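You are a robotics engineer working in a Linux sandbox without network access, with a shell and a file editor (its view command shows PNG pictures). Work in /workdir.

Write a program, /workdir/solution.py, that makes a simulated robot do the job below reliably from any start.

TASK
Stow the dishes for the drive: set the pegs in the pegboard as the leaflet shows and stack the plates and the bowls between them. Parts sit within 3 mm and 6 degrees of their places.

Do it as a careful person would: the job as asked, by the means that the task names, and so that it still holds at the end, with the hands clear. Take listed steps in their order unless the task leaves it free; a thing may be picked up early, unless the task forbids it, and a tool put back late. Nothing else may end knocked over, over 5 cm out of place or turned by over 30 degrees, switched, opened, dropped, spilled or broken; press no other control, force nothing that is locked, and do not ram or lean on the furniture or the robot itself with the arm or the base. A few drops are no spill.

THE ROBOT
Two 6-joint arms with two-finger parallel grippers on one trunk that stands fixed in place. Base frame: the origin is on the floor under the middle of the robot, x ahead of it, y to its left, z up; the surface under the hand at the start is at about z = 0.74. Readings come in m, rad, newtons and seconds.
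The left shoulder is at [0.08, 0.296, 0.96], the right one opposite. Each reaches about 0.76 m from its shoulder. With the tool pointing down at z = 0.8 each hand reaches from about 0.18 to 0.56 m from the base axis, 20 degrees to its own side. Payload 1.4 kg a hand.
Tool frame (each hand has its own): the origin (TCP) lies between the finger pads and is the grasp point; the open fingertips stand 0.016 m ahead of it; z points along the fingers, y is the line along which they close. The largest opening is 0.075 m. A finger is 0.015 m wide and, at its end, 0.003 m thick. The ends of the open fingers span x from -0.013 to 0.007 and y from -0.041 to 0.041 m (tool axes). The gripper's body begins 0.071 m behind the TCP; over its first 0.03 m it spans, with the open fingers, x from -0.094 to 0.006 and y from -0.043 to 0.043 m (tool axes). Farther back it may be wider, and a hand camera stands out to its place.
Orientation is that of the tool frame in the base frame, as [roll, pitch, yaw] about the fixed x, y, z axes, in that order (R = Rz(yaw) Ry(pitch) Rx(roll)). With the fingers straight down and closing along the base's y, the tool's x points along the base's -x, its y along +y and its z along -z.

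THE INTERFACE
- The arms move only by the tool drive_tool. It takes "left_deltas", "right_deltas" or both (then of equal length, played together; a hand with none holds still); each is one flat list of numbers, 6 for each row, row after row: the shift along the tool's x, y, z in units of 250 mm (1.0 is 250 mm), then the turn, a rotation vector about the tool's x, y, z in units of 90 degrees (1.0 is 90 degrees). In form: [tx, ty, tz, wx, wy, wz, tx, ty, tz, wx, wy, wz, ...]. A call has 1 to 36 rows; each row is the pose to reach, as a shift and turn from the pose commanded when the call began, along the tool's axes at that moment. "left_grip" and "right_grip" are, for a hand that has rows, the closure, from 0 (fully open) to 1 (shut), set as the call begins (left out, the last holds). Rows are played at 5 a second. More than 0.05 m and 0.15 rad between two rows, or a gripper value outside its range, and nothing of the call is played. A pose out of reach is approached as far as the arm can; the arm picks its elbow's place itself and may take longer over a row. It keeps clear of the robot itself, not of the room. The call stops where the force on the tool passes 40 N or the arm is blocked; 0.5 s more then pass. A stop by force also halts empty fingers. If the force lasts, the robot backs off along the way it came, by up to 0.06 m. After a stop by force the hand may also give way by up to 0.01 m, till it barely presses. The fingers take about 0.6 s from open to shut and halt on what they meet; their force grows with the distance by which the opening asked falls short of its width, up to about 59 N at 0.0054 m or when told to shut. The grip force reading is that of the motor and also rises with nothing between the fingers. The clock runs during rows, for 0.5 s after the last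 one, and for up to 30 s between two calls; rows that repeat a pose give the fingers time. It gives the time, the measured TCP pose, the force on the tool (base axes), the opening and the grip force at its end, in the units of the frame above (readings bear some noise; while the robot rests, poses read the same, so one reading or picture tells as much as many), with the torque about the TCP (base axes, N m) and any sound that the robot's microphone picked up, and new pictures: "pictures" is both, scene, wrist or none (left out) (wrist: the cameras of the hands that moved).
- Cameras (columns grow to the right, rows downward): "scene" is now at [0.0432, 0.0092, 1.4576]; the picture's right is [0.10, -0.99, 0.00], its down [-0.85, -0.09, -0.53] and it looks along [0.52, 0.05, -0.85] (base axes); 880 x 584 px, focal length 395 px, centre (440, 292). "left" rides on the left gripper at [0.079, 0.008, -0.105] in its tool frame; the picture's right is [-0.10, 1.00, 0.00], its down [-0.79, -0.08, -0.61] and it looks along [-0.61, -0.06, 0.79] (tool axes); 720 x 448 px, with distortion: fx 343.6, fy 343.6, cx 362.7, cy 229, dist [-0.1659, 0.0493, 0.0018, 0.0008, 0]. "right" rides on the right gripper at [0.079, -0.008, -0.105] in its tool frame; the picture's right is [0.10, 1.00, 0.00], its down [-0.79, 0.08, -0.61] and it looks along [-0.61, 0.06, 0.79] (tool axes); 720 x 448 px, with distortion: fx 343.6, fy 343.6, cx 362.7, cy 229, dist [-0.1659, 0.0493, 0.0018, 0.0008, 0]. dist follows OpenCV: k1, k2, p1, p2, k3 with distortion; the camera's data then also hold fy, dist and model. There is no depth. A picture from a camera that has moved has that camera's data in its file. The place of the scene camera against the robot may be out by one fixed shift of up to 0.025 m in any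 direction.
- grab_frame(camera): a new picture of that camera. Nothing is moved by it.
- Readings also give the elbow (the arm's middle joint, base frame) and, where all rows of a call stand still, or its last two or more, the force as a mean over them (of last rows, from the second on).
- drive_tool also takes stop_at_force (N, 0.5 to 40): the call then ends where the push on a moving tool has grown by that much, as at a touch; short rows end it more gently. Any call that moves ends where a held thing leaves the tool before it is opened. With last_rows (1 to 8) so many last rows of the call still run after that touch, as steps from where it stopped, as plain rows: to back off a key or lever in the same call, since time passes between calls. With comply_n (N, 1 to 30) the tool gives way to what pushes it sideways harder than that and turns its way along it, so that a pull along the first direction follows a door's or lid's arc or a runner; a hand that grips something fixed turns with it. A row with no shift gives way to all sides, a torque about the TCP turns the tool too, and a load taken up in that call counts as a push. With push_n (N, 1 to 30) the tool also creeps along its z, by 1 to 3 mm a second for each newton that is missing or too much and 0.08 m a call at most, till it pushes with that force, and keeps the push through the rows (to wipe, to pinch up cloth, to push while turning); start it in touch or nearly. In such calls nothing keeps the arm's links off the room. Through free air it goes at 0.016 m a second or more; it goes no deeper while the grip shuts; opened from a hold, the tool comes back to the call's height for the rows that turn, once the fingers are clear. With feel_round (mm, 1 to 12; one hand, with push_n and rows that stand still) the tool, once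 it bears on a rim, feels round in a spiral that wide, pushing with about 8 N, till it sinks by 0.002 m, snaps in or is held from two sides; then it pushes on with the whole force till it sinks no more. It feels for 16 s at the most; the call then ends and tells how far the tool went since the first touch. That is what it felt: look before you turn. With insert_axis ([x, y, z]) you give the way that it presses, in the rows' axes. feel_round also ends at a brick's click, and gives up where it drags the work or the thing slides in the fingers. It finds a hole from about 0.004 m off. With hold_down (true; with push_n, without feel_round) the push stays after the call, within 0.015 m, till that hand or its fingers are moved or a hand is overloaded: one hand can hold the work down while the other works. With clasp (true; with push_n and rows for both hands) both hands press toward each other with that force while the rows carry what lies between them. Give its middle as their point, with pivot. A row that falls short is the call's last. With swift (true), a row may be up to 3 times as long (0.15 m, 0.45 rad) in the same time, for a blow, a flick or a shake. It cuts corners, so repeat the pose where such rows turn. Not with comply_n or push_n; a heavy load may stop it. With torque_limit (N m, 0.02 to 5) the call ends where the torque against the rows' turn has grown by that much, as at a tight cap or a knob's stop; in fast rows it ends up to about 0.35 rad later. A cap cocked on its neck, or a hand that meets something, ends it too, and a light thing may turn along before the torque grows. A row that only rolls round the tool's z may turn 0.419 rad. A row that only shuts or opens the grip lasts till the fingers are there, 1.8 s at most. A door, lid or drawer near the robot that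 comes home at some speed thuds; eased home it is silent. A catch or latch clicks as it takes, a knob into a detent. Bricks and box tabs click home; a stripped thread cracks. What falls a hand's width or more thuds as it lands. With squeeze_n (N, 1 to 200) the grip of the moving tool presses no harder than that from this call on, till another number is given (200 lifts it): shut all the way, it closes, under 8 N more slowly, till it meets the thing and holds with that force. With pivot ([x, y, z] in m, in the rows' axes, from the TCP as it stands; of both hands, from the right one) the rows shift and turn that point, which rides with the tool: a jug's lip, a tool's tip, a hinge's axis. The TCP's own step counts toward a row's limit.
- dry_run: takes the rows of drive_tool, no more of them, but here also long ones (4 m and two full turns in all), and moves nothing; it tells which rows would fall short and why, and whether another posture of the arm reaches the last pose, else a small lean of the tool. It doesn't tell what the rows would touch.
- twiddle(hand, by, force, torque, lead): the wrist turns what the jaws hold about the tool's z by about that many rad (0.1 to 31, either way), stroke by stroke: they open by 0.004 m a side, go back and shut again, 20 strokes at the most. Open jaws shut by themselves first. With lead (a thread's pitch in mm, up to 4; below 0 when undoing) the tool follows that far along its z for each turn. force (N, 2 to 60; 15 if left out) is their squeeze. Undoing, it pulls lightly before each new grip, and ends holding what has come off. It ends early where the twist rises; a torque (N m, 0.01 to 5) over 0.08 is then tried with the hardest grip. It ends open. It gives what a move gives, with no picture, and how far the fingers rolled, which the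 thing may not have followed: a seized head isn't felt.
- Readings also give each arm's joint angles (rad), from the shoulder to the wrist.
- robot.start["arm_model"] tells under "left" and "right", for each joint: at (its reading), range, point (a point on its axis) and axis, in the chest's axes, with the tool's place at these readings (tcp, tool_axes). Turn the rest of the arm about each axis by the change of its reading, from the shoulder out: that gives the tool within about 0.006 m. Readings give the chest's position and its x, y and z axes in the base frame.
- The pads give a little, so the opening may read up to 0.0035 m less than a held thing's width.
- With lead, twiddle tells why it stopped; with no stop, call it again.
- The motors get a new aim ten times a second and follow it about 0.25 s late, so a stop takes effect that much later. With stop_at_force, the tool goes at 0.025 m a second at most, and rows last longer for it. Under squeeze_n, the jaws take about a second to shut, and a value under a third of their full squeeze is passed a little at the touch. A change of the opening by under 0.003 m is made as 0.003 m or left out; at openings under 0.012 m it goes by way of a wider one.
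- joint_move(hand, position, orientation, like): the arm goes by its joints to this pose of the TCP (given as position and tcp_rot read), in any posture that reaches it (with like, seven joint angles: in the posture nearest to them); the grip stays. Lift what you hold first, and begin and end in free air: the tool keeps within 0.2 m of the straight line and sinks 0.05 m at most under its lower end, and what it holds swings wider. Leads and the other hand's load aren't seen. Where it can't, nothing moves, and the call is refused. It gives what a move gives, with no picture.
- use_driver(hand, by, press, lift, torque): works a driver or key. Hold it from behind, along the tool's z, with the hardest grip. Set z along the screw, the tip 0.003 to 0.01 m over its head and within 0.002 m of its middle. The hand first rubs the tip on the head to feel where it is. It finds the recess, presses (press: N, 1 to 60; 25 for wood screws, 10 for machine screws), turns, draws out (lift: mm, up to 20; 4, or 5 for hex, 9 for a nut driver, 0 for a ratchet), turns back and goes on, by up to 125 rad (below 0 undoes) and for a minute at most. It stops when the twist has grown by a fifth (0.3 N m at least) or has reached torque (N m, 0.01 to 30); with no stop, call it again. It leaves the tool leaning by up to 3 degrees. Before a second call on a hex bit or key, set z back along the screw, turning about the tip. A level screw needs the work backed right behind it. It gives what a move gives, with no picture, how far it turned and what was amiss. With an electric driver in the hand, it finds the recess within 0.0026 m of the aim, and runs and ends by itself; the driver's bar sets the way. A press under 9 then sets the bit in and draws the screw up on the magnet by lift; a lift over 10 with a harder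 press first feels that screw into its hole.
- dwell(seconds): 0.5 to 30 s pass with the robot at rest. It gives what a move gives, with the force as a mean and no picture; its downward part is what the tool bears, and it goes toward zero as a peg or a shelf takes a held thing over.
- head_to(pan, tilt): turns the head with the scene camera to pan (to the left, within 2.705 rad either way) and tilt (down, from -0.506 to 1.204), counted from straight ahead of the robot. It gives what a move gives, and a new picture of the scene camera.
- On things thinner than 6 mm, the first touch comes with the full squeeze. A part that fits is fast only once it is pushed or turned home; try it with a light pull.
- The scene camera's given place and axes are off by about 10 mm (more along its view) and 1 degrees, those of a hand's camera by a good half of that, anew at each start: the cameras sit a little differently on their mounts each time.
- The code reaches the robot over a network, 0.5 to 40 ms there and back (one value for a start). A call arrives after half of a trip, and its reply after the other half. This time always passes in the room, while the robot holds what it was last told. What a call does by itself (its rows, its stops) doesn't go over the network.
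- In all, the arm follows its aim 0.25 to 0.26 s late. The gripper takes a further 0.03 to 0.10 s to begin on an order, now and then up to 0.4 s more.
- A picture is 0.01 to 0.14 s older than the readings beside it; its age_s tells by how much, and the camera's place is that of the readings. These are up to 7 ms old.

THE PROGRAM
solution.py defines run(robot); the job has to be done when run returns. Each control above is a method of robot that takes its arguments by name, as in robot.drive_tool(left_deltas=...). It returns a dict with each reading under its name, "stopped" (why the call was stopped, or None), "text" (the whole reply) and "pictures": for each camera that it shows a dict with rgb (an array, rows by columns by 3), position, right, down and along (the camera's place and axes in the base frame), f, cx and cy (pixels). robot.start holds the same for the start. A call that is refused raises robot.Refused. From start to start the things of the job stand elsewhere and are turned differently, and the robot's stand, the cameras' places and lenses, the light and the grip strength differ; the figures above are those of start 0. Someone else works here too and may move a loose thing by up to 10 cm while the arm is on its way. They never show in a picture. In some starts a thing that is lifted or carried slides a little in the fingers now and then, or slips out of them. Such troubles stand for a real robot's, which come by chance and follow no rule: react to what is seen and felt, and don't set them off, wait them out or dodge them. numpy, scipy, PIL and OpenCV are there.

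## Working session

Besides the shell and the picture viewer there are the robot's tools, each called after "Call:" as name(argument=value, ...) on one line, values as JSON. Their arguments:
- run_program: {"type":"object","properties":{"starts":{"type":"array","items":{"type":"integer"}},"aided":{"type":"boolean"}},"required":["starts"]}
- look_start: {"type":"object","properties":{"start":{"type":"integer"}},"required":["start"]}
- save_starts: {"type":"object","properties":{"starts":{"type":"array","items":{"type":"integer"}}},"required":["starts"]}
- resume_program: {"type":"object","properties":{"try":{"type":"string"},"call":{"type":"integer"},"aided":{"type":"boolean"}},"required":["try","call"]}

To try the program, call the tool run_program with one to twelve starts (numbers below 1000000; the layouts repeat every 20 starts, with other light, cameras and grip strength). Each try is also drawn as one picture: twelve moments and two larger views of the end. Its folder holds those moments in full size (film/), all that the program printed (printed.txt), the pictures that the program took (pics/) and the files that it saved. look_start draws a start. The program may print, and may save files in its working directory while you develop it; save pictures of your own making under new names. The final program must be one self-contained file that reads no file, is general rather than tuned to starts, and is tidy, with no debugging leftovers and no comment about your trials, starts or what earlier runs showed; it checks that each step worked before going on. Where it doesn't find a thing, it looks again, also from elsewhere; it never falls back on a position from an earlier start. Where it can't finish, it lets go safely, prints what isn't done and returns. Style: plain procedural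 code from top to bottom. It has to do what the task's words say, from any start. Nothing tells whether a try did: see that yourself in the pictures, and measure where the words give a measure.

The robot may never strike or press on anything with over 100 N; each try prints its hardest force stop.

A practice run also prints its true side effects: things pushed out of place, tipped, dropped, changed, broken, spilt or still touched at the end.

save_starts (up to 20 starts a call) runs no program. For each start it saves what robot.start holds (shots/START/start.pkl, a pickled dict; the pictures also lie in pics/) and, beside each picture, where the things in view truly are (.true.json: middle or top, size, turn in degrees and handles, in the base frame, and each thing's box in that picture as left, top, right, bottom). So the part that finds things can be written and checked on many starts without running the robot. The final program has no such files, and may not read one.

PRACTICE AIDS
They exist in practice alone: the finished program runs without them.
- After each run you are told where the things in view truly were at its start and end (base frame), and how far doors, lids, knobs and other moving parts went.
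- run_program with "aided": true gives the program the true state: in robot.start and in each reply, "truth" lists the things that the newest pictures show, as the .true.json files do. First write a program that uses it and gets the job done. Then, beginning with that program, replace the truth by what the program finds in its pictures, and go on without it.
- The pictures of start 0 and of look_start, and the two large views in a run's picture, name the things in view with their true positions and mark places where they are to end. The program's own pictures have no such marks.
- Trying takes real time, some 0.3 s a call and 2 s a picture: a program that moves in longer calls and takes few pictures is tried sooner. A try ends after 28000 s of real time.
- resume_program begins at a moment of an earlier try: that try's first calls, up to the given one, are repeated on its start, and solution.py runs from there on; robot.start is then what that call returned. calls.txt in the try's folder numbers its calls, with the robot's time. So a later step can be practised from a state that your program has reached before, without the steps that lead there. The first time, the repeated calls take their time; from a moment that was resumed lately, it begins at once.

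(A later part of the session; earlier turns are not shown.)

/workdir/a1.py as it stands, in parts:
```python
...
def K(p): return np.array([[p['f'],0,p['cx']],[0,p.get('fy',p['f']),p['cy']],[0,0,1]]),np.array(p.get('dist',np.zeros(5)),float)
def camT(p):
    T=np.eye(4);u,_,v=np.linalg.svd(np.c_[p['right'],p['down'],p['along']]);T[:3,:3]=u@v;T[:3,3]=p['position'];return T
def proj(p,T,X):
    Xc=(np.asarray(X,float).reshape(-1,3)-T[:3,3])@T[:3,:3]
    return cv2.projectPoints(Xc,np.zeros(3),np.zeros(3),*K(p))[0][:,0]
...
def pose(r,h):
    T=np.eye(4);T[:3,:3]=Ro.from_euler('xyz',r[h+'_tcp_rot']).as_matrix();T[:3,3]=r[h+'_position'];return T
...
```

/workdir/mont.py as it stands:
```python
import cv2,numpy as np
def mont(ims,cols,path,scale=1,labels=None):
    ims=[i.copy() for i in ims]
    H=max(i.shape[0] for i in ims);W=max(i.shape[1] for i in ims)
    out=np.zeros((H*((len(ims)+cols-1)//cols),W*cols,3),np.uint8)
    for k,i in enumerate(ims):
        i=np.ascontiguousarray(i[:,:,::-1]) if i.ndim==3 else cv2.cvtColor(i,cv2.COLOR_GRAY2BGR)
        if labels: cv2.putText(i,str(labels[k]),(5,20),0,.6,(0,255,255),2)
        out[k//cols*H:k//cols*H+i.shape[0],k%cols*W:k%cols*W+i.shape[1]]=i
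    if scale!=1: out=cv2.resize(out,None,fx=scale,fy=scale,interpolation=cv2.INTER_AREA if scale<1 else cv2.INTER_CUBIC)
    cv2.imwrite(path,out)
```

```bash
cd /workdir; cat > a5.py <<'E'
from a1 import *
L=pickle.load(open('runs/006_start0/log.pkl','rb'))
ims=[]
for k,l in enumerate(L):
    if l['tag'] in('side','front','side45'):
        p=l['r']['pictures']['right'];T=pose(L[k-1]['r'],'left')
        # rectify on tool plane
        n=600
        a,b=np.meshgrid(np.linspace(-.15,.15,n),np.linspace(-.26,.04,n))
        P=np.c_[a.ravel(),0*a.ravel(),b.ravel()] if l['tag']!='front' else np.c_[0*a.ravel()-.044,a.ravel(),b.ravel()]
        uv=proj(p,camT(p),P@T[:3,:3].T+T[:3,3]).reshape(n,n,2).astype(np.float32)
        im=cv2.remap(p['rgb'],uv[...,0],uv[...,1],cv2.INTER_CUBIC);im=(255*(im/255)**.6).astype(np.uint8)
        for g in range(0,n,40):
            im[g,::4]=(255,255,0);im[::4,g+20]=(255,255,0)
        im[520,:]=(255,0,0);im[:,300]=(255,0,0)
        ims.append(im)
mont(ims,3,'tmp/a.png')
p=L[-1]['r']['pictures']['scene'];mont([p['rgb']],1,'tmp/b.png')
def back(p,uv,z):
    T=camT(p);n=cv2.undistortPoints(np.array([[uv]],float),*K(p))[0,0];d=T[:3,:3]@np.r_[n,1]
    return T[:3,3]+d*(z-T[2,3])/d[2]
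for z in(.85,.87,.89):print(back(p,(250,405),z),back(p,(700,440),z))
E
python3 a5.py
```

```text
[0.1845 0.3171 0.85  ] [ 0.2023 -0.358   0.85  ]
[0.1799 0.307  0.87  ] [ 0.197 -0.346  0.87 ]
[0.1752 0.2968 0.89  ] [ 0.1918 -0.3339  0.89  ]
```

View /workdir/tmp/a.png

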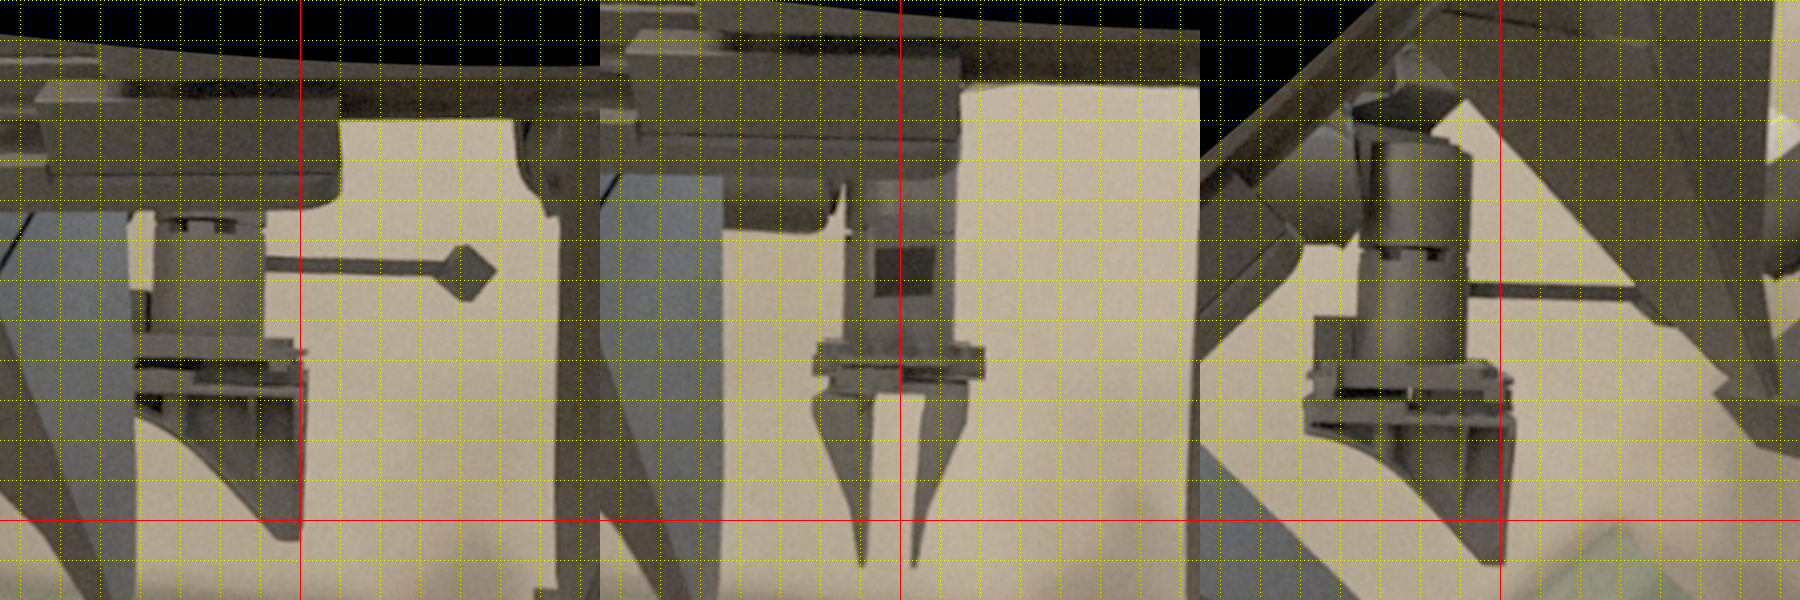

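View /workdir/tmp/b.png

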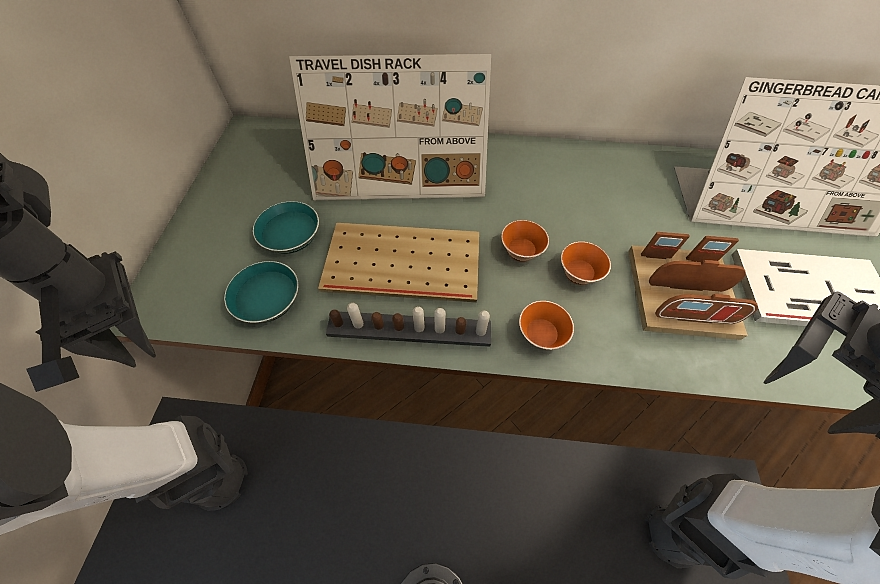

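```bash
cd /workdir; mkdir -p src; cat > src/10_core.py <<'E'
"""Stow the dishes: set the pegs as the leaflet shows, then stack the plates and bowls between them.

The grid of holes in the pegboard is the yardstick for everything. Each arm calibrates its joints and
its camera against it, and every grasp and placing is guided and checked by the hand's camera.
"""
import cv2
import numpy as np
from scipy.optimize import least_squares

# The kit (m). Board frame: origin in the middle of its top, x away from the red stripe, y to the left.
TABLE_Z = 0.74
BOARD_Z = 0.754
PITCH = 0.04
HOLE_RADIUS = 0.004
ROWS, COLUMNS = 4, 8

# The arms.
JOINTS = [0, 1, 3, 4, 5, 6]
DEAD_BAND = np.array([0.004, 0.018, 0.013, 0.014, 0.011, 0.011])
FULL_OPENING = 0.075
FINGERTIP = np.array([0.006, 0.0015, 0.016])
UP = np.array([0.0, 0.0, 1.0])


class Trouble(Exception):
    """A step did not work out."""


# ---------------------------------------------------------------- geometry

def turn(vector):
    return cv2.Rodrigues(np.array(vector, float))[0]


def turn_vector(matrix):
    axis = np.array([matrix[2, 1] - matrix[1, 2], matrix[0, 2] - matrix[2, 0], matrix[1, 0] - matrix[0, 1]]) / 2
    size = np.linalg.norm(axis)
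    return axis * np.arctan2(size, (np.trace(matrix) - 1) / 2) / max(size, 1e-12)


def frame(position=(0, 0, 0), rotation=np.eye(3)):
    pose = np.eye(4)
    pose[:3, :3] = rotation
    pose[:3, 3] = position
    return pose


def nudge(six):
    """The pose made of a shift and a rotation vector."""
    return frame(six[:3], turn(six[3:]))


def invert(pose):
    return frame(-pose[:3, :3].T @ pose[:3, 3], pose[:3, :3].T)


def apply(pose, points):
    return np.asarray(points, float) @ pose[:3, :3].T + pose[:3, 3]


def shifted(pose, shift):
    return frame(pose[:3, 3] + shift, pose[:3, :3])


def unit(vector):
    return vector / np.maximum(np.linalg.norm(vector, axis=-1, keepdims=True), 1e-12)


def tidy_rotation(matrix):
    left, _, right = np.linalg.svd(matrix)
    return left @ right


def heading(pose):
    return np.arctan2(pose[1, 0], pose[0, 0])


def hand_pose(position, yaw, tilt, roll=0.0):
    """Fingers down, swung by tilt toward the direction yaw and by roll toward its left."""
    return frame(position, turn(yaw * UP) @ turn([roll, 0, 0]) @ turn([0, -tilt, 0]) @ np.diag([-1.0, 1.0, -1.0]))


def between(start, end, share):
    rotation = start[:3, :3] @ turn(share * turn_vector(start[:3, :3].T @ end[:3, :3]))
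    return frame(start[:3, 3] + share * (end[:3, 3] - start[:3, 3]), rotation)


# ---------------------------------------------------------------- kinematics

def make_arm(robot, name):
    model = robot.start["arm_model"][name]
    chest = np.array(robot.start["chest position"])
    arm = {
        "robot": robot, "name": name, "side": 1 if name == "left" else -1,
        "zero": np.array(model["at"])[JOINTS], "range": np.array(model["range"])[JOINTS],
        "points": np.array(model["point"])[JOINTS] + chest, "axes": unit(np.array(model["axis"])[JOINTS]),
        "tool": frame(model["tcp"] + chest, tidy_rotation(np.array(model["tool_axes"]).T)),
        "lag": np.zeros(6), "band": DEAD_BAND.copy(), "link": np.array(model["at"])[JOINTS],
        "errors": np.zeros(18), "sightings": [], "tips": None,
    }
    read_arm(arm, robot.start)
    arm["mount"] = invert(forward(arm, arm["q"])[0]) @ camera_pose(robot.start["pictures"][name])
    return arm


def forward(arm, q):
    """Tool pose and Jacobian at the joint angles q."""
    chain, points, axes = np.eye(4), [], []
    for point, axis, angle in zip(arm["points"], arm["axes"], q - arm["zero"]):
        points.append(apply(chain, point))
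        axes.append(chain[:3, :3] @ axis)
        rotation = turn(axis * angle)
        chain = chain @ frame(point - rotation @ point, rotation)
    pose, axes = chain @ arm["tool"], np.array(axes)
    return pose, np.vstack([np.cross(axes, pose[:3, 3] - np.array(points)).T, axes.T])


def true_forward(arm, q, errors=None):
    """As forward, with the calibrated errors: joint offsets, sag under gravity and the place of the stand."""
    errors = arm["errors"] if errors is None else errors
    pose, jacobian = forward(arm, q)
    weight = pose[:3, :3] @ [-0.04, 0.0, -0.12]
    load = -jacobian[2] - np.cross(jacobian[3:].T, weight)[:, 2]
    sag = np.array([0.0, errors[12], 0.02 + errors[13], 0.1 + errors[14], 0.1 + errors[14], 0.0])
    pose, jacobian = forward(arm, q + errors[:6] + sag * load)
    return shifted(pose, errors[15:18]), jacobian


def pose_error(goal, pose):
    return np.r_[goal[:3, 3] - pose[:3, 3], turn_vector(goal[:3, :3] @ pose[:3, :3].T)]


def inverse(arm, goal, q, model=true_forward):
    """Joint angles for a pose, starting from q, and how far they miss it."""
    scale = np.array([1, 1, 1, 0.2, 0.2, 0.2])
    for _ in range(25):
        pose, jacobian = model(arm, q)
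        miss, jacobian = scale * pose_error(goal, pose), scale[:, None] * jacobian
        if np.linalg.norm(miss) < 5e-5:
            break
        step = np.linalg.solve(jacobian.T @ jacobian + 2e-5 * np.eye(6), jacobian.T @ miss)
        q = np.clip(q + step / max(1.0, np.abs(step).max() / 0.5), *arm["range"].T)
    return q, np.linalg.norm(miss)


def read_arm(arm, reply):
    name = arm["name"]
    roll, pitch, yaw = reply[name + "_tcp_rot"]
    pose = frame(reply[name + "_position"], turn(yaw * UP) @ turn([0, pitch, 0]) @ turn([roll, 0, 0]))
    q = np.array(reply[name + "_joint angles"])[JOINTS]
    reached, jacobian = forward(arm, q)
    scale = np.array([5, 5, 5, 1, 1, 1.0])
    jacobian = scale[:, None] * jacobian
    arm["q"] = q + np.linalg.solve(jacobian.T @ jacobian + np.eye(6), jacobian.T @ (scale * pose_error(pose, reached)))
    arm["opening"] = reply[name + "_gripper_width"]
    arm["force"] = np.array(reply[name + "_force"])


def tool_pose(arm):
    return true_forward(arm, arm["q"])[0]


# ---------------------------------------------------------------- motion

def drive(arm, path, opening=None, rest=3, **options):
    """Play joint angles as rows, with each joint's aim led by its dead band of friction."""
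    name, start, lag = arm["name"], arm["q"], arm["lag"]
    origin = invert(forward(arm, start + lag)[0])
    rows, last, last_pose, run_up = [], start, np.eye(4), np.zeros(6)
    for q in path:
        step = q - last
        moves = np.abs(step) > 0.0005
        run_up = np.where(moves & (step * run_up < 0), 0.0, run_up) + step
        lag = np.where(moves, arm["band"] * np.sign(step), lag)
        pose = origin @ forward(arm, q + lag)[0]
        gap = pose_error(pose, last_pose)
        count = int(max(np.linalg.norm(gap[:3]) / 0.048, np.linalg.norm(gap[3:]) / 0.145)) + 1
        rows += [between(last_pose, pose, (k + 1) / count) for k in range(count)]
        last, last_pose = q, pose
    rows += [last_pose] * rest
    if opening is not None:
        options[name + "_grip"] = float(np.clip(1 - opening / FULL_OPENING, 0, 1))
    done = np.eye(4)
    for first in range(0, len(rows), 36):
        part = [invert(done) @ row for row in rows[first:first + 36]]
        deltas = [np.r_[row[:3, 3] / 0.25, turn_vector(row[:3, :3]) / (np.pi / 2)] for row in part]
        reply = arm["robot"].drive_tool(**{name + "_deltas": np.ravel(deltas).tolist()}, **options)
        done = done @ part[-1]
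        read_arm(arm, reply)
        if reply["stopped"] or "out of reach" in reply["text"]:
            arm["lag"] = np.zeros(6)
            raise Trouble(f"the {name} arm was held up ({reply['stopped'] or 'out of reach'})")
    slid = (arm["q"] - last + run_up) * np.sign(run_up) > 0.003
    slid &= np.abs(run_up) > 0.003
    slid &= (last - arm["q"]) * np.sign(run_up) > -0.004
    excess = last + lag - arm["q"]
    arm["lag"] = np.where(slid, arm["band"] * np.sign(run_up), np.clip(excess, -arm["band"], arm["band"]))
    return reply


def plan_path(arm, goals, stride, q=None):
    """Joint angles along straight lines through the goals."""
    q = arm["q"] if q is None else q
    pose, path = true_forward(arm, q)[0], []
    for goal in goals:
        gap = pose_error(goal, pose)
        count = int(max(np.linalg.norm(gap[:3]) / stride, np.linalg.norm(gap[3:]) / (4 * stride))) + 1
        for k in range(count):
            q, miss = inverse(arm, between(pose, goal, (k + 1) / count), q)
            path.append(q)
        if miss > 0.003:
            raise Trouble(f"a pose is out of the {arm['name']} arm's reach")
        pose = goal
    return path


def move(arm, *goals, stride=0.025, **options):
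    return drive(arm, plan_path(arm, goals, stride), **options)


def settle(arm, goal, point=(0, 0, 0), within=0.0006, tries=6):
    """Creep until a point of the tool is where the goal puts it. Returns the distance left."""
    for attempt in range(tries + 1):
        pose, jacobian = true_forward(arm, arm["q"])
        miss = np.r_[apply(goal, point) - apply(pose, point), pose_error(goal, pose)[3:]]
        if attempt == tries or (np.linalg.norm(miss[:3]) < within and np.linalg.norm(miss[3:]) < 0.02):
            return np.linalg.norm(miss[:3])
        jacobian[:3] += np.cross(jacobian[3:].T, pose[:3, :3] @ point).T
        scale = np.array([1, 1, 1, 0.04, 0.04, 0.04])
        jacobian, miss = scale[:, None] * jacobian, scale * miss
        cost = np.full(6, 0.01)
        for _ in range(3):
            step = np.linalg.solve(jacobian.T @ jacobian + np.diag(cost ** 2), jacobian.T @ miss)
            cost = np.maximum(cost, np.where(step * arm["lag"] < 0, [0.15, 0.15, 0.1, 0.03, 0.02, 0.02], 0))
        before, slack = arm["q"], arm["band"] - arm["lag"] * np.sign(step)
        drive(arm, [before + step / 2, before + step], rest=2)
        short = (step - (arm["q"] - before)) * np.sign(step)
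        stuck = short > 0.7 * np.abs(step)
        tested = (np.abs(step) > 0.001) & ((slack > arm["band"]) | stuck)
        change = np.where(stuck, np.maximum(short, 0.003), short) / 2
        arm["band"] = np.clip(arm["band"] + tested * np.clip(change, -0.005, 0.005), 0.4 * DEAD_BAND, 2.5 * DEAD_BAND)
        arm["lag"] = np.where(np.abs(step) > 0.001, np.where(stuck, arm["lag"], arm["band"] * np.sign(step)), arm["lag"])


def park(arm):
    """Fold the arm beside the trunk, out of the head's view."""
    side = arm["side"]
    lifted = hand_pose([0.27, 0.3 * side, 0.97], 0.0, 0.15)
    move(arm, lifted, hand_pose([0.18, 0.39 * side, 1.0], 0.65 * side, 0.0), rest=1)


# ---------------------------------------------------------------- cameras

def camera_pose(picture):
    return frame(picture["position"], tidy_rotation(np.c_[picture["right"], picture["down"], picture["along"]]))


def make_view(picture, pose):
    lens = np.array([[picture["f"], 0, picture["cx"]], [0, picture.get("fy", picture["f"]), picture["cy"]], [0, 0, 1]])
    rgb = cv2.GaussianBlur(np.asarray(picture["rgb"], np.float32), (0, 0), 0.6)
    return {"rgb": rgb, "lens": lens, "bend": np.array(picture.get("dist", np.zeros(5)), float), "pose": pose}


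def hand_view(arm):
    picture = arm["robot"].grab_frame(camera=arm["name"])["pictures"][arm["name"]]
    view = make_view(picture, tool_pose(arm) @ nudge(arm["errors"][6:12]) @ arm["mount"])
    view["tool"] = tool_pose(arm)
    return view


def project(view, points):
    """Pixels of points; those behind the camera land far outside the picture."""
    local = apply(invert(view["pose"]), points)
    flat = local[..., :2] / np.maximum(local[..., 2:], 1e-3)
    x, y = np.moveaxis(np.clip(flat, -5, 5), -1, 0)
    k1, k2, p1, p2, k3 = view["bend"]
    r2 = x * x + y * y
    gain = 1 + r2 * (k1 + r2 * (k2 + r2 * k3))
    u = x * gain + 2 * p1 * x * y + p2 * (r2 + 2 * x * x)
    v = y * gain + 2 * p2 * x * y + p1 * (r2 + 2 * y * y)
    return np.stack([u, v], -1) * np.diag(view["lens"])[:2] + view["lens"][:2, 2]


def rays(view, pixels):
    pixels = np.asarray(pixels, float).reshape(-1, 1, 2)
    flat = cv2.undistortPointsIter(pixels, view["lens"], view["bend"], None, None, (cv2.TERM_CRITERIA_COUNT, 20, 0))
    return np.c_[flat[:, 0], np.ones(len(flat))] @ view["pose"][:3, :3].T


def on_plane(view, pixels, plane):
    """Where the pixels' rays meet the x-y plane of a frame, in that frame."""
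    eye, directions = apply(invert(plane), view["pose"][:3, 3]), rays(view, pixels) @ plane[:3, :3]
    return eye + directions * eye[2] / np.maximum(-directions[:, 2:], 1e-3)


def in_picture(view, pixels, margin=3):
    height, width = view["rgb"].shape[:2]
    return np.all((pixels >= margin) & (pixels <= [width - 1 - margin, height - 1 - margin]), axis=-1)


def sample(image, pixels):
    """Interpolated values of an image at an array of pixels."""
    grid = np.asarray(pixels, np.float32).reshape(-1, pixels.shape[-2], 2)
    values = cv2.remap(image, grid[..., 0], grid[..., 1], cv2.INTER_LINEAR, borderMode=cv2.BORDER_REPLICATE)
    return values.reshape(pixels.shape[:-1] + image.shape[2:])


def is_wood(rgb):
    red, green, blue = np.moveaxis(rgb, -1, 0)
    return (red > 1.35 * blue) & (green > 0.6 * red) & (green < 0.95 * red) & (red > 45)


def is_table(rgb):
    red, green, blue = np.moveaxis(rgb, -1, 0)
    return (green > 0.96 * red) & (green > 1.06 * blue) & (green < 1.4 * red) & (green > 45)


# ---------------------------------------------------------------- the board

def hole_places(nodes):
    nodes = np.asarray(nodes, float)
    return np.concatenate([(nodes - [(ROWS - 1) / 2, (COLUMNS - 1) / 2]) * PITCH, 0 * nodes[..., :1]], -1)


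def nearest_nodes(points):
    exact = points[:, :2] / PITCH + [(ROWS - 1) / 2, (COLUMNS - 1) / 2]
    return np.round(exact), np.linalg.norm(exact - np.round(exact), axis=1) * PITCH


def find_holes(view, board):
    """Pixels of the dark spots in wood that would be as large as a hole if they lay at the board's height."""
    rgb = view["rgb"]
    span = 41 if view["pose"][2, 3] < 1.25 else 11
    ratio = rgb[..., 0] / np.maximum(cv2.morphologyEx(rgb[..., 0], cv2.MORPH_CLOSE, np.ones((span, span))), 1)
    _, labels, boxes, _ = cv2.connectedComponentsWithStats((ratio < (0.55 if span > 11 else 0.7)).astype(np.uint8))
    wood, spots = is_wood(rgb), []
    for label, (x, y, width, height, area) in enumerate(boxes):
        corners = np.array([[x, y], [x + width - 1, y + height - 1]])
        if area < 3 or max(width, height) > span or not in_picture(view, corners, 3).all():
            continue
        window = np.s_[y - 3:y + height + 3, x - 3:x + width + 3]
        spot = (labels[window] == label).astype(np.uint8)
        near = cv2.dilate(spot, np.ones((3, 3))) > 0
        ring = (cv2.dilate(spot, np.ones((7, 7))) > 0) & ~near
        if wood[window][ring].mean() < 0.93:
            continue
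        red = rgb[window][..., 0]
        darkness = np.clip((0.85 - red / np.median(red[ring])) / 0.4, 0, 1) * near
        moments = cv2.moments(darkness.astype(np.float32))
        if moments["m00"] > 1.5:
            spots.append([x - 3 + moments["m10"] / moments["m00"], y - 3 + moments["m01"] / moments["m00"], moments["m00"]])
    if not spots:
        return np.zeros((0, 2))
    spots = np.array(spots)
    middle, across, along = (on_plane(view, spots[:, :2] + step, board) for step in ([0, 0], [1, 0], [0, 1]))
    size = np.sqrt(spots[:, 2] * np.abs(np.cross(across - middle, along - middle)[:, 2]) / np.pi) / HOLE_RADIUS
    return spots[(size > 0.7) & (size < 1.35), :2]


def fit_holes(view, pixels, nodes, prior, spread):
    """The board's pose near a prior that best explains the holes, and each hole's error in pixels."""
    def misses(x):
        return project(view, apply(prior @ nudge(x * spread), hole_places(nodes))) - pixels
    x = least_squares(lambda x: np.r_[misses(x).ravel() / 0.3, x], np.zeros(6), loss="soft_l1", max_nfev=30).x
    return prior @ nudge(x * spread), np.linalg.norm(misses(x), axis=1)


def grow_lattice(view, pixels, seed, board, spread):
    """Match holes to an endless grid, outward from one of them."""
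    points = on_plane(view, pixels, board)
    board = board @ frame(points[seed] - hole_places(nearest_nodes(points)[0][seed]))
    pose, distance = board, np.linalg.norm(points - points[seed], axis=1)
    for reach, slack in ((1.6, 0.012), (3.0, 0.01), (9.0, 0.008), (9.0, 0.003)):
        nodes, off = nearest_nodes(on_plane(view, pixels, pose))
        used = (distance < reach * PITCH) & (off < slack)
        if used.sum() < 3:
            return pose, nodes[:0], np.inf
        pose, errors = fit_holes(view, pixels[used], nodes[used], board, spread)
    return pose, nodes[used], np.median(errors)


def find_board(view, board, doubt=0.003, tilt_doubt=0.008):
    """The board's pose as this view shows it and the number of holes that vouch for it, or None."""
    pixels = find_holes(view, board)
    if len(pixels) < 4:
        return None, 0
    points = on_plane(view, pixels, board)
    steps = (points[:, None] - points[None]) @ [1, 1j, 0]
    neighbours = np.abs(np.abs(steps) / PITCH - 1) < 0.2
    if neighbours.sum() >= 12:
        twist = np.angle(np.sum(steps[neighbours] ** 4)) / 4
        board = board @ nudge([0, 0, 0, 0, 0, twist * (abs(twist) > 0.05)])
    spread = np.array([doubt, doubt, 0.4 * tilt_doubt, tilt_doubt, tilt_doubt, 3 * doubt])
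    seeds = np.argsort(-neighbours.sum(1), kind="stable")[:6:2]
    pose, nodes, error = max((grow_lattice(view, pixels, seed, board, spread) for seed in seeds), key=lambda fit: len(fit[1]))
    if len(nodes) < 4 or error > 0.6:
        return None, 0
    grid = np.mgrid[:ROWS, :COLUMNS].reshape(2, -1).T
    choices = []
    for shift in np.mgrid[-9:10, -9:10].reshape(2, -1).T:
        count = np.all((nodes >= shift) & (nodes < shift + [ROWS, COLUMNS]), axis=1).sum()
        if count < 0.5 * len(nodes):
            continue
        option = pose @ frame(np.r_[shift * PITCH, 0])
        spots = project(view, apply(option, hole_places(grid)))
        astray = (is_table(sample(view["rgb"], spots)) & in_picture(view, spots)).sum()
        choices.append((count - astray - 10 * np.linalg.norm(option[:2, 3] - board[:2, 3]), count, option))
    if not choices:
        return None, 0
    _, count, pose = max(choices, key=lambda choice: choice[0])
    return pose, count


def level(pose, height):
    return frame([pose[0, 3], pose[1, 3], height], turn(heading(pose) * UP))

E
cat > a6.py <<'E'
import pickle,time
exec(open('src/10_core.py').read())
np.set_printoptions(precision=4,suppress=True,linewidth=200)
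for s in (0,1,11,13):
    L=pickle.load(open(f'runs/005_start{s}/log.pkl','rb'))
    b=[t for t in L[0]['r']['truth'] if t['name']=='dish pegboard'][0]
    B=frame([*b['centre'][:2],.754],turn(np.radians(b['yaw']+90)*UP))
    p=L[3]['r']['pictures']['scene'];v=make_view(p,camera_pose(p))
    P,n=find_board(v,frame([.55,.05,.754]),.03,.03);print(s,'scene',n,pose_error(P,B))
    out=[];t=time.time()
    for l in L:
        if l['tag']!='cal':continue
        p=l['r']['pictures'][l['hand']];v=make_view(p,camera_pose(p))
        P,n=find_board(v,B,.03,.05)
        out.append(f"{n}:{np.round(1000*pose_error(P,B)[:2]).astype(int)}" if n else '-')
    print(*out,time.time()-t)
E
python3 a6.py | sed 's/  */ /g'
```

```text
0 scene 32 [ 0.018 0.0132 0.0098 0.0087 -0.0095 0.009 ]
21:[ 4 -1] 25:[ 6 -14] 26:[ 4 -5] 30:[11 1] 26:[10 -5] 30:[10 1] 27:[ 4 -7] 31:[7 0] 27:[-1 -9] 25:[ 8 -6] 30:[ 6 -11] 25:[ 6 -1] 26:[11 -2] 26:[ -4 -12] 23:[ 1 -5] 25:[ 3 -13] 21:[8 8] 25:[ 5 17] 26:[ 5 11] 27:[ 2 15] 27:[ 4 15] 27:[ 1 18] 31:[ 1 11] 31:[ 2 18] 20:[0 8] 27:[0 8] 31:[1 4] 24:[ 7 16] 31:[-2 13] 27:[ 3 12] 25:[ 9 14] 23:[ 9 12] 2.9562172889709473
1 scene 32 [-0.0116 -0.0194 0.0221 -0.0161 -0.0002 0.0096]
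21:[ 8 -23] 23:[ 2 -32] 26:[ 12 -27] 30:[ 20 -16] 28:[-11 -13] 25:[ 17 -20] 29:[ 16 -20] 24:[ 11 -28] 21:[ 19 -16] 22:[ 5 11] 20:[ 11 -21] 28:[ 17 -21] 18:[ 7 -27] 26:[ 8 -33] 23:[4 9] 22:[ 6 -20] 30:[-4 -4] 27:[-7 -2] 31:[-4 -5] 23:[-5 -6] 30:[-1 -8] 27:[-4 -6] 23:[-2 -7] 32:[-7 -4] 31:[-4 -8] 22:[-4 -8] 26:[-6 -4] 28:[-2 -5] 26:[-2 -9] 32:[-4 -7] 30:[-5 -5] 22:[-8 -8] 3.181119918823242
11 scene 32 [-0.0073 0.0056 0.0189 0.0072 0.0001 0.0076]
23:[12 -1] 24:[ 3 -10] 29:[12 5] 31:[ 10 -14] 28:[13 -3] 31:[16 -7] 32:[19 2] 31:[9 2] 23:[16 -5] 25:[17 -7] 29:[ 8 -12] 24:[16 -2] 26:[ 7 -15] 22:[ 4 -5] 26:[ 4 -4] 23:[9 3] 30:[-3 10] 24:[-5 5] 20:[-8 10] 25:[-2 9] 29:[-3 5] 31:[-7 2] 16:[-2 8] 26:[-7 8] 22:[-5 9] 30:[-6 5] 25:[-5 11] 21:[-9 7] 22:[-11 4] 23:[-1 11] 25:[-6 8] 26:[-1 12] 2.6356916427612305
13 scene 32 [-0.0049 0.0044 0.0114 0.0039 -0.0087 -0.0047]
18:[ 1 -3] 31:[ 0 -2] 28:[6 1] 28:[4 3] 28:[ 3 -4] 30:[1 1] 27:[ 3 -4] 31:[ 2 -6] 28:[ 2 -3] 19:[ 2 -2] 19:[ 2 -1] 27:[6 2] 26:[ -5 -10] 21:[ 1 -4] 19:[ 9 -3] 29:[ -2 -14] 32:[-2 35] 28:[ 6 32] 30:[ 4 38] 21:[ 3 31] 26:[ 8 28] 32:[ 8 23] 27:[ 3 42] 23:[ 4 34] 25:[ 3 43] 32:[ 6 34] 27:[2 0] 23:[ 3 33] 32:[ 2 31] 22:[ 4 24] 18:[ 1 37] 29:[ 8 28] 3.360703706741333
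```

```bash
cd /workdir; python3 - <<'E'
s=open('src/10_core.py').read()
old=s[s.index("    grid = np.mgrid[:ROWS, :COLUMNS]"):s.index("    if not choices:")]
new='''    inside = hole_places(np.mgrid[:ROWS, :COLUMNS].reshape(2, -1).T)
    beside = hole_places([(row, column) for row in range(ROWS) for column in (-1.2, COLUMNS + 0.2)]
                         + [(row, column) for row in (-1.4, ROWS + 0.2) for column in range(COLUMNS)])
    choices = []
    for shift in np.mgrid[-9:10, -9:10].reshape(2, -1).T:
        count = np.all((nodes >= shift) & (nodes < shift + [ROWS, COLUMNS]), axis=1).sum()
        if count < 0.5 * len(nodes):
            continue
        option = pose @ frame(np.r_[shift * PITCH, 0])
        astray = seen_as(view, apply(option, inside), is_table).sum() + seen_as(view, apply(option, beside), is_wood).sum()
        choices.append((count - astray - 30 * np.linalg.norm(option[:2, 3] - board[:2, 3]), count, option))
'''
s=s.replace(old,new)
s=s.replace('''def is_wood(rgb):''','''def seen_as(view, points, test):
    pixels = project(view, points)
    return test(sample(view["rgb"], pixels)) & in_picture(view, pixels)


def is_wood(rgb):''')
s+='''
# ---------------------------------------------------------------- calibration

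def fingertip_places(opening):
    return np.array([FINGERTIP * [1, side, 1] + [0, side * opening / 2, 0] for side in (-1, 1)])


def find_fingertips(arm, views):
    """Pixels of the two open fingertips: the ends of what is dark in all the views."""
    brightest = np.max([view["rgb"][..., 0] for view in views], axis=0)
    tips = []
    for guess in project({**views[0], "pose": arm["mount"]}, fingertip_places(FULL_OPENING)):
        left, top = np.round(guess).astype(int) - 36
        window = cv2.resize(brightest[top:top + 72, left:left + 72], None, fx=4, fy=4, interpolation=cv2.INTER_LINEAR)
        dark, light = np.percentile(window, [3, 50])
        _, labels, boxes, _ = cv2.connectedComponentsWithStats((window < 0.6 * dark + 0.4 * light).astype(np.uint8))
        rows, columns = np.nonzero(labels == 1 + np.argmax(boxes[1:, 4]))
        end = rows < rows.min() + 12
        tips.append([left + (columns[end].mean() - 1.5) / 4, top + (rows.min() - 2) / 4])
    return np.array(tips)


def refit_arm(arm, view):
    """Fit the arm's errors to its sightings of the board and of its own fingertips. Returns the worst miss."""
    spread = np.r_[[0.03, 0.015, 0.015, 0.035, 0.03, 0.035], [0.005] * 3, [0.008] * 3, [0.01, 0.015, 0.03], [0.02, 0.02, 0.003]]

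    def misses(errors):
        mount = nudge(errors[6:12]) @ arm["mount"]
        return np.array([pose_error(true_forward(arm, q, errors)[0] @ mount @ seen, board) * [1, 1, 1, 0.25, 0.25, 0.25]
                         for q, seen, board in arm["sightings"]])

    def residuals(x):
        tips = np.zeros(0)
        if arm["tips"] is not None:
            mount = nudge((x * spread)[6:12]) @ arm["mount"]
            tips = project({**view, "pose": mount}, fingertip_places(FULL_OPENING)) - arm["tips"]
        return np.r_[misses(x * spread).ravel() / 0.001, tips.ravel() / 0.7, x]

    arm["errors"] = least_squares(residuals, arm["errors"] / spread, max_nfev=12).x * spread
    return np.linalg.norm(misses(arm["errors"]), axis=1).max()
'''
open('src/10_core.py','w').write(s)
E
cat > a6.py <<'E'
import pickle,time
exec(open('src/10_core.py').read())
np.set_printoptions(precision=4,suppress=True,linewidth=200)
class R: pass
for s in (0,1,11,13):
    L=pickle.load(open(f'runs/005_start{s}/log.pkl','rb'))
    b=[t for t in L[0]['r']['truth'] if t['name']=='dish pegboard'][0]
    B=frame([*b['centre'][:2],.754],turn(np.radians(b['yaw']+90)*UP))
    rb=R();rb.start=L[0]['r']
    for h in('left','right'):
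        arm=make_arm(rb,h);S=[];V=[]
        for l in L:
            if l['tag']!='cal' or l['hand']!=h:continue
            p=l['r']['pictures'][h];read_arm(arm,l['r']);v=make_view(p,tool_pose(arm)@arm['mount'])
            P,n=find_board(v,B,.03,.05);S.append((arm['q'],invert(v['pose'])@P,B))
            if arm['opening']>.07:V.append(v)
        arm['tips']=find_fingertips(arm,V[:4]);t2=find_fingertips(arm,V[4:])
        t=time.time();arm['sightings']=S[:5];w=refit_arm(arm,v);t=time.time()-t
        m=nudge(arm['errors'][6:12])@arm['mount']
        E=np.array([pose_error(true_forward(arm,q)[0]@m@seen,B) for q,seen,_ in S[5:]])
        tip=arm['tips'];arm['sightings']=S;w2=refit_arm(arm,v);e1=arm['errors'].copy();arm['tips']=None;w3=refit_arm(arm,v)
        # tips triangulated with free calibration
        vv={**v,'pose':nudge(arm['errors'][6:12])@arm['mount']};d=rays(vv,tip);o=vv['pose'][:3,3]
        k=.078/(d[1,1]-d[0,1]);
        print(s,h,np.round((t2-tip).ravel(),1),'t%.1f'%t,np.round([1000*w,1000*w2,1000*w3],1),'pred rms',np.round(1000*np.sqrt((E[:,:3]**2).mean(0)),1),np.round(np.degrees(np.sqrt((E[:,3:]**2).mean(0))),2),'mount',np.round(e1[6:12]*1000),'tip',np.round(1000*(o+k*d.mean(0)),1))
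E
python3 a6.py | sed 's/  */ /g'
```

```text
0 left [-0.4 0. -0.3 0.5] t0.1 [1.9 2.9 2.9] pred rms [1.1 1.5 1.4] [0.27 0.13 0.14] mount [ -1. -5. -5. -8. -10. 2.] tip [ 6.9 0.4 14.6]
0 right [0.2 0. 0.1 0.5] t0.1 [2.2 3.8 3.8] pred rms [1. 2. 1.1] [0.19 0.37 0.17] mount [ -1. 3. 3. 4. -10. -1.] tip [ 6.7 -0.1 14.3]
1 left [-0.2 0. 0.2 -0.2] t0.2 [21.7 33. 32.9] pred rms [7.8 4.4 5.4] [0.91 1.17 0.36] mount [ 1. 3. -2. 14. -12. 6.] tip [ 3.5 0.1 16.6]
1 right [ 0.6 0. -0.1 -0.2] t0.1 [2.7 3.1 3. ] pred rms [0.7 1.6 1.3] [0.15 0.19 0.16] mount [-1. -2. -1. 3. 4. 4.] tip [ 5.7 -0.9 13.9]
11 left [-0. 0. -0. 0.] t0.2 [1.3 2.7 2.5] pred rms [1. 1.4 1.7] [0.16 0.11 0.11] mount [12. -0. -9. -4. -8. 3.] tip [ 5.1 0.3 14.3]
11 right [-0.2 -0.2 -0. 0. ] t0.1 [3.2 3. 3.2] pred rms [0.9 2. 1.4] [0.16 0.11 0.22] mount [-3. 1. 0. 5. 1. -4.] tip [ 7.2 0.8 11.8]
13 left [ 0.1 -0.2 -0.1 -0.2] t0.1 [2.5 3.2 3.1] pred rms [1. 1.1 0.8] [0.19 0.25 0.18] mount [-4. -3. 7. 5. -4. 0.] tip [ 5.6 0.7 15.6]
13 right [ 0.1 0. 0.2 -0.2] t0.2 [3.6 4.7 4.8] pred rms [1.5 2.4 1.3] [0.3 0.38 0.22] mount [ 5. -1. -4. 5. -4. 1.] tip [ 5.6 0.1 15. ]
```

```bash
cd /workdir; sed -i 's/FINGERTIP = np.array(\[0.006, 0.0015, 0.016\])/FINGERTIP = np.array([0.0052, 0.002, 0.016])/' src/10_core.py; cat > a7.py <<'E'
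import pickle,time
exec(open('src/10_core.py').read())
from mont import mont
L=pickle.load(open(f'runs/005_start1/log.pkl','rb'))
b=[t for t in L[0]['r']['truth'] if t['name']=='dish pegboard'][0]
B=frame([*b['centre'][:2],.754],turn(np.radians(b['yaw']+90)*UP));ims=[]
for k,l in enumerate([l for l in L if l['tag']=='cal'][:16]):
    p=l['r']['pictures'][l['hand']];v=make_view(p,camera_pose(p));P,n=find_board(v,B,.03,.05);e=pose_error(P,B)
    if e[1]>-.014:
        im=p['rgb'].copy();print(k,n,e)
        for u in project(v,apply(P,hole_places(np.mgrid[:4,:8].reshape(2,-1).T))):cv2.circle(im,tuple(np.int32(u)),6,(0,0,255),1)
        ims+=[im,(is_table(v['rgb'])*255+is_wood(v['rgb'])*100).astype(np.uint8)]
mont(ims,2,'tmp/a.png',.7)
E
python3 a7.py
```

```text
4 28 [-0.01103895 -0.01333006 -0.00375199 -0.02891377 -0.02572057  0.02584389]
```

View /workdir/tmp/a.png

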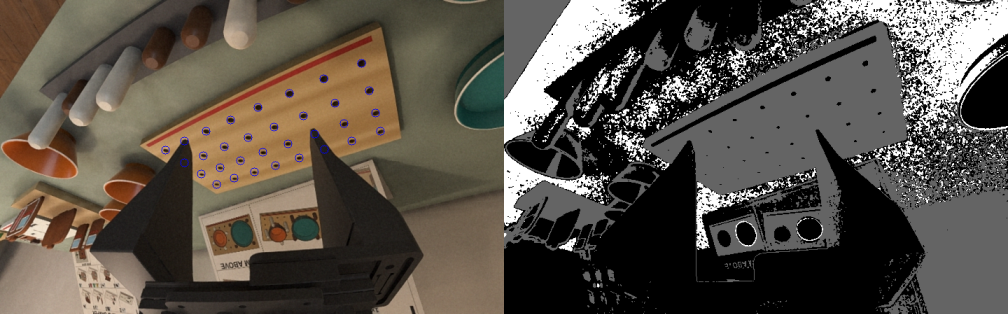

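```bash
cd /workdir; cat > a7.py <<'E'
import pickle,time,json
exec(open('src/10_core.py').read())
np.set_printoptions(precision=3,suppress=True,linewidth=200)
L=pickle.load(open(f'runs/005_start1/log.pkl','rb'))
C=[l for l in L if l['tag']=='cal']
for l in C[3:6]:
    r=l['r'];print(r['time_s'],r['stopped'],r['left_position'],l['cmd']['left'][:3,3],r['left_force'],r['left_joint angles'],r['pictures']['left']['age_s'],[k for k in r if 'reach' in k])
for s in range(20):
    d=pickle.load(open(f'shots/{s}/start.pkl','rb'));th=json.load(open(f'shots/{s}/pics/000_scene.true.json'))['things']
    b=[t for t in th if t['name']=='dish pegboard'][0];B=frame([*b['centre'][:2],.754],turn(np.radians(b['yaw']+90)*UP))
    out=[]
    for c,p in d['pictures'].items():
        v=make_view(p,camera_pose(p));P,n=find_board(v,B,.03,.05)
        if n<6:out.append(c+' -');continue
        u=find_holes(v,B);nodes,off=nearest_nodes(on_plane(v,u,P));pts=apply(P,hole_places(nodes[off<.003])+[.008,0,0])
        w=np.median(sample(v['rgb'],project(v,pts)),0)
        rgb=v['rgb'].reshape(-1,3);nb=rgb*(np.array([170,130,80])/w);m=(nb[:,1]>nb[:,0])&(nb[:,1]<1.3*nb[:,0])&(nb[:,1]>60)&(nb[:,1]>1.1*nb[:,2]);t=np.median(nb[m],0)
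        out.append(f'{c[0]} n{n} wood {w[0]:.0f} {w[1]/w[0]:.2f} {w[2]/w[0]:.2f} tab {t[0]:.0f} {t[1]/t[0]:.2f} {t[2]/t[0]:.2f}')
    print(s,*out,sep=' | ')
E
python3 a7.py
```

```text
18.1 None [0.5321, 0.127, 0.8923] [0.539 0.124 0.9  ] [-6.9, 1.3, -3.3] [0.264, 1.025, 0.0, 0.651, 1.302, 1.136, -0.7] 0.026 []
20.6 None [0.4016, 0.0212, 0.8776] [0.402 0.023 0.883] [7.0, -4.7, 1.0] [0.672, 0.541, 0.0, 1.545, 0.707, 1.595, 0.22] 0.051 []
23.0 None [0.4937, 0.1077, 0.9087] [0.493 0.106 0.904] [-10.9, 4.9, -2.5] [0.391, 0.813, 0.0, 0.953, 1.152, 1.459, -0.138] 0.028 []
0 | s n32 wood 170 0.81 0.53 tab 80 1.09 0.89 | right - | l n21 wood 182 0.77 0.49 tab 92 1.09 0.91
1 | s n27 wood 154 0.77 0.48 tab 79 1.03 0.86 | r n19 wood 149 0.77 0.48 tab 84 1.02 0.88 | l n17 wood 184 0.77 0.49 tab 83 1.03 0.87
2 | s n32 wood 163 0.82 0.56 tab 82 1.05 0.83 | r n12 wood 154 0.87 0.60 tab 74 1.06 0.76 | l n22 wood 181 0.84 0.61 tab 90 1.10 0.91
3 | s n28 wood 179 0.80 0.53 tab 81 1.02 0.85 | r n21 wood 205 0.81 0.52 tab 90 1.03 0.86 | l n19 wood 194 0.79 0.52 tab 82 1.07 0.86
4 | s n31 wood 146 0.81 0.57 tab 84 1.02 0.80 | r n12 wood 160 0.80 0.54 tab 78 1.04 0.85 | l n19 wood 162 0.80 0.53 tab 76 1.04 0.84
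5 | s n7 wood 167 0.76 0.47 tab 79 1.08 0.87 | r n12 wood 174 0.77 0.50 tab 77 1.06 0.87 | l n24 wood 175 0.78 0.50 tab 90 1.13 0.95
6 | s n29 wood 205 0.82 0.53 tab 86 1.12 0.91 | right - | l n11 wood 199 0.85 0.60 tab 84 1.16 0.92
7 | s n25 wood 172 0.75 0.47 tab 87 1.08 0.90 | r n13 wood 144 0.77 0.47 tab 108 1.01 0.84 | l n26 wood 208 0.77 0.48 tab 83 1.12 0.95
8 | s n22 wood 191 0.81 0.54 tab 84 1.01 0.82 | r n20 wood 184 0.80 0.53 tab 91 1.02 0.83 | l n17 wood 184 0.80 0.52 tab 74 1.04 0.85
9 | s n31 wood 169 0.79 0.49 tab 96 1.07 0.90 | r n26 wood 181 0.79 0.48 tab 85 1.01 0.82 | l n19 wood 186 0.81 0.52 tab 85 1.05 0.81
10 | s n29 wood 184 0.80 0.53 tab 93 1.03 0.79 | right - | l n11 wood 227 0.78 0.53 tab 87 1.12 0.89
11 | s n22 wood 174 0.81 0.54 tab 77 1.02 0.82 | r n16 wood 153 0.80 0.53 tab 82 1.01 0.81 | l n24 wood 179 0.80 0.54 tab 77 1.02 0.81
12 | s n22 wood 144 0.80 0.49 tab 78 1.02 0.81 | r n22 wood 180 0.71 0.41 tab 88 1.01 0.80 | l n19 wood 176 0.80 0.52 tab 82 1.02 0.79
13 | s n26 wood 147 0.76 0.48 tab 96 1.01 0.79 | r n26 wood 165 0.76 0.49 tab 76 1.01 0.80 | l n26 wood 161 0.76 0.50 tab 78 1.02 0.79
14 | s n19 wood 154 0.80 0.54 tab 91 1.01 0.81 | r n14 wood 170 0.81 0.55 tab 91 1.02 0.81 | l n26 wood 174 0.82 0.55 tab 93 1.02 0.83
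15 | s n22 wood 140 0.78 0.51 tab 113 1.02 0.82 | r n23 wood 149 0.79 0.54 tab 115 1.02 0.79 | l n23 wood 146 0.79 0.54 tab 106 1.01 0.77
16 | s n17 wood 165 0.80 0.53 tab 72 1.02 0.79 | r n22 wood 168 0.80 0.53 tab 75 1.06 0.84 | l n20 wood 168 0.83 0.57 tab 70 1.04 0.82
17 | s n21 wood 180 0.81 0.57 tab 74 1.13 0.92 | right - | l n27 wood 201 0.81 0.55 tab 82 1.13 0.93
18 | s n26 wood 144 0.79 0.50 tab 89 1.01 0.80 | r n21 wood 150 0.81 0.51 tab 88 1.01 0.80 | l n25 wood 169 0.79 0.49 tab 89 1.10 0.91
19 | s n26 wood 151 0.79 0.53 tab 91 1.01 0.81 | r n10 wood 168 0.84 0.59 tab 82 1.13 0.94 | l n24 wood 198 0.77 0.51 tab 92 1.12 0.92
```

```bash
cd /workdir; cat > a7.py <<'E'
import pickle,time
exec(open('src/10_core.py').read())
from mont import mont
np.set_printoptions(precision=3,suppress=True,linewidth=200)
L=pickle.load(open(f'runs/005_start1/log.pkl','rb'))
b=[t for t in L[0]['r']['truth'] if t['name']=='dish pegboard'][0]
B=frame([*b['centre'][:2],.754],turn(np.radians(b['yaw']+90)*UP));ims=[]
class R:pass
rb=R();rb.start=L[0]['r'];arm=make_arm(rb,'left')
for k,l in enumerate([l for l in L if l['tag']=='cal'][:16]):
    p=l['r']['pictures'][l['hand']];read_arm(arm,l['r']);v=make_view(p,tool_pose(arm)@arm['mount']);P,n=find_board(v,B,.03,.05);e=pose_error(P,B)
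    arm['sightings'].append((arm['q'],invert(v['pose'])@P,B))
    t=[t for t in l['r']['truth'] if t['name']=='dish pegboard'][0]
    print(k,n,e,pose_error(camera_pose(p),v['pose']),t['centre'],t['yaw'])
S=arm['sightings'];arm['sightings']=S[:4]+S[5:];print(refit_arm(arm,v),arm['errors'])
m=nudge(arm['errors'][6:12])@arm['mount']
print(np.array([pose_error(true_forward(arm,q)[0]@m@seen,B) for q,seen,_ in S]))
E
python3 a7.py
```

```text
0 21 [ 0.006 -0.023  0.011 -0.041 -0.075  0.015] [ 0.001  0.     0.001 -0.003 -0.004  0.001] [0.552, -0.03, 0.747] -91.0
1 26 [-0.001 -0.029  0.021 -0.075 -0.062  0.024] [ 0.001 -0.001  0.001 -0.007 -0.007 -0.   ] [0.552, -0.03, 0.747] -91.0
2 26 [ 0.009 -0.026  0.012 -0.056 -0.063  0.023] [ 0.001 -0.001  0.001 -0.002 -0.006  0.001] [0.552, -0.03, 0.747] -91.0
3 30 [ 0.018 -0.015  0.011 -0.022 -0.084  0.022] [ 0.001 -0.001  0.001 -0.004 -0.006  0.001] [0.552, -0.03, 0.747] -91.0
4 28 [-0.014 -0.011 -0.007 -0.024 -0.018  0.026] [ 0.002 -0.001  0.001 -0.005 -0.007 -0.   ] [0.552, -0.03, 0.747] -91.0
5 25 [ 0.014 -0.019  0.012 -0.036 -0.078  0.022] [ 0.001 -0.001  0.001 -0.003 -0.008  0.001] [0.552, -0.03, 0.747] -91.0
6 29 [ 0.013 -0.019  0.017 -0.037 -0.081  0.022] [ 0.002 -0.001  0.001 -0.003 -0.008  0.   ] [0.552, -0.03, 0.747] -91.0
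7 24 [ 0.009 -0.027  0.012 -0.056 -0.076  0.019] [ 0.001 -0.     0.001 -0.004 -0.007  0.   ] [0.552, -0.03, 0.747] -91.0
8 21 [ 0.015 -0.015  0.02  -0.029 -0.08   0.026] [ 0.002 -0.001  0.001 -0.003 -0.009 -0.001] [0.552, -0.03, 0.747] -91.0
9 28 [ 0.002 -0.027  0.019 -0.062 -0.064  0.023] [ 0.002 -0.002  0.001 -0.008 -0.009 -0.   ] [0.552, -0.03, 0.747] -91.0
10 20 [ 0.009 -0.02   0.014 -0.045 -0.077  0.024] [ 0.001 -0.001  0.001 -0.004 -0.006  0.   ] [0.552, -0.03, 0.747] -91.0
11 28 [ 0.013 -0.02   0.012 -0.038 -0.076  0.025] [ 0.001 -0.001  0.001 -0.004 -0.01   0.   ] [0.552, -0.03, 0.747] -91.0
12 18 [ 0.004 -0.026  0.016 -0.059 -0.07   0.021] [ 0.001 -0.001  0.001 -0.005 -0.006  0.   ] [0.552, -0.03, 0.747] -91.0
13 26 [ 0.006 -0.031  0.014 -0.063 -0.067  0.019] [ 0.001 -0.     0.001 -0.005 -0.006 -0.   ] [0.552, -0.03, 0.747] -91.0
14 23 [ 0.003 -0.029  0.016 -0.066 -0.065  0.023] [ 0.001 -0.001  0.001 -0.005 -0.006 -0.001] [0.552, -0.03, 0.747] -91.0
15 22 [ 0.003 -0.019  0.015 -0.06  -0.079  0.026] [ 0.001 -0.     0.001 -0.005 -0.007  0.001] [0.552, -0.03, 0.747] -91.0
0.005286639688745485 [ 0.014 -0.002 -0.006  0.097  0.004 -0.01  -0.     0.003 -0.002  0.005 -0.007  0.     0.015  0.003  0.02   0.023  0.01  -0.004]
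[[-0.003 -0.002 -0.001 -0.     0.005 -0.008]
 [-0.001 -0.002  0.003 -0.005 -0.     0.   ]
 [-0.001  0.002 -0.    -0.002  0.008  0.   ]
 [ 0.005 -0.     0.001  0.     0.005  0.   ]
 [-0.021  0.017 -0.024  0.036  0.048  0.003]
 [-0.     0.002 -0.002 -0.001  0.005 -0.   ]
 [ 0.001  0.001 -0.001  0.006 -0.003  0.   ]
 [-0.    -0.001 -0.    -0.001  0.001 -0.005]
 [ 0.001  0.002 -0.002  0.     0.004  0.003]
 [-0.002 -0.002 -0.001 -0.005  0.005  0.002]
 [ 0.     0.003 -0.002  0.001  0.     0.001]
 [ 0.001  0.001 -0.002 -0.002  0.007  0.004]
 [-0.    -0.001  0.002 -0.002 -0.003 -0.   ]
 [ 0.    -0.004  0.001 -0.005 -0.001 -0.002]
 [-0.    -0.001  0.003 -0.004 -0.003  0.002]
 [-0.001  0.001  0.001 -0.001  0.003  0.002]]
```

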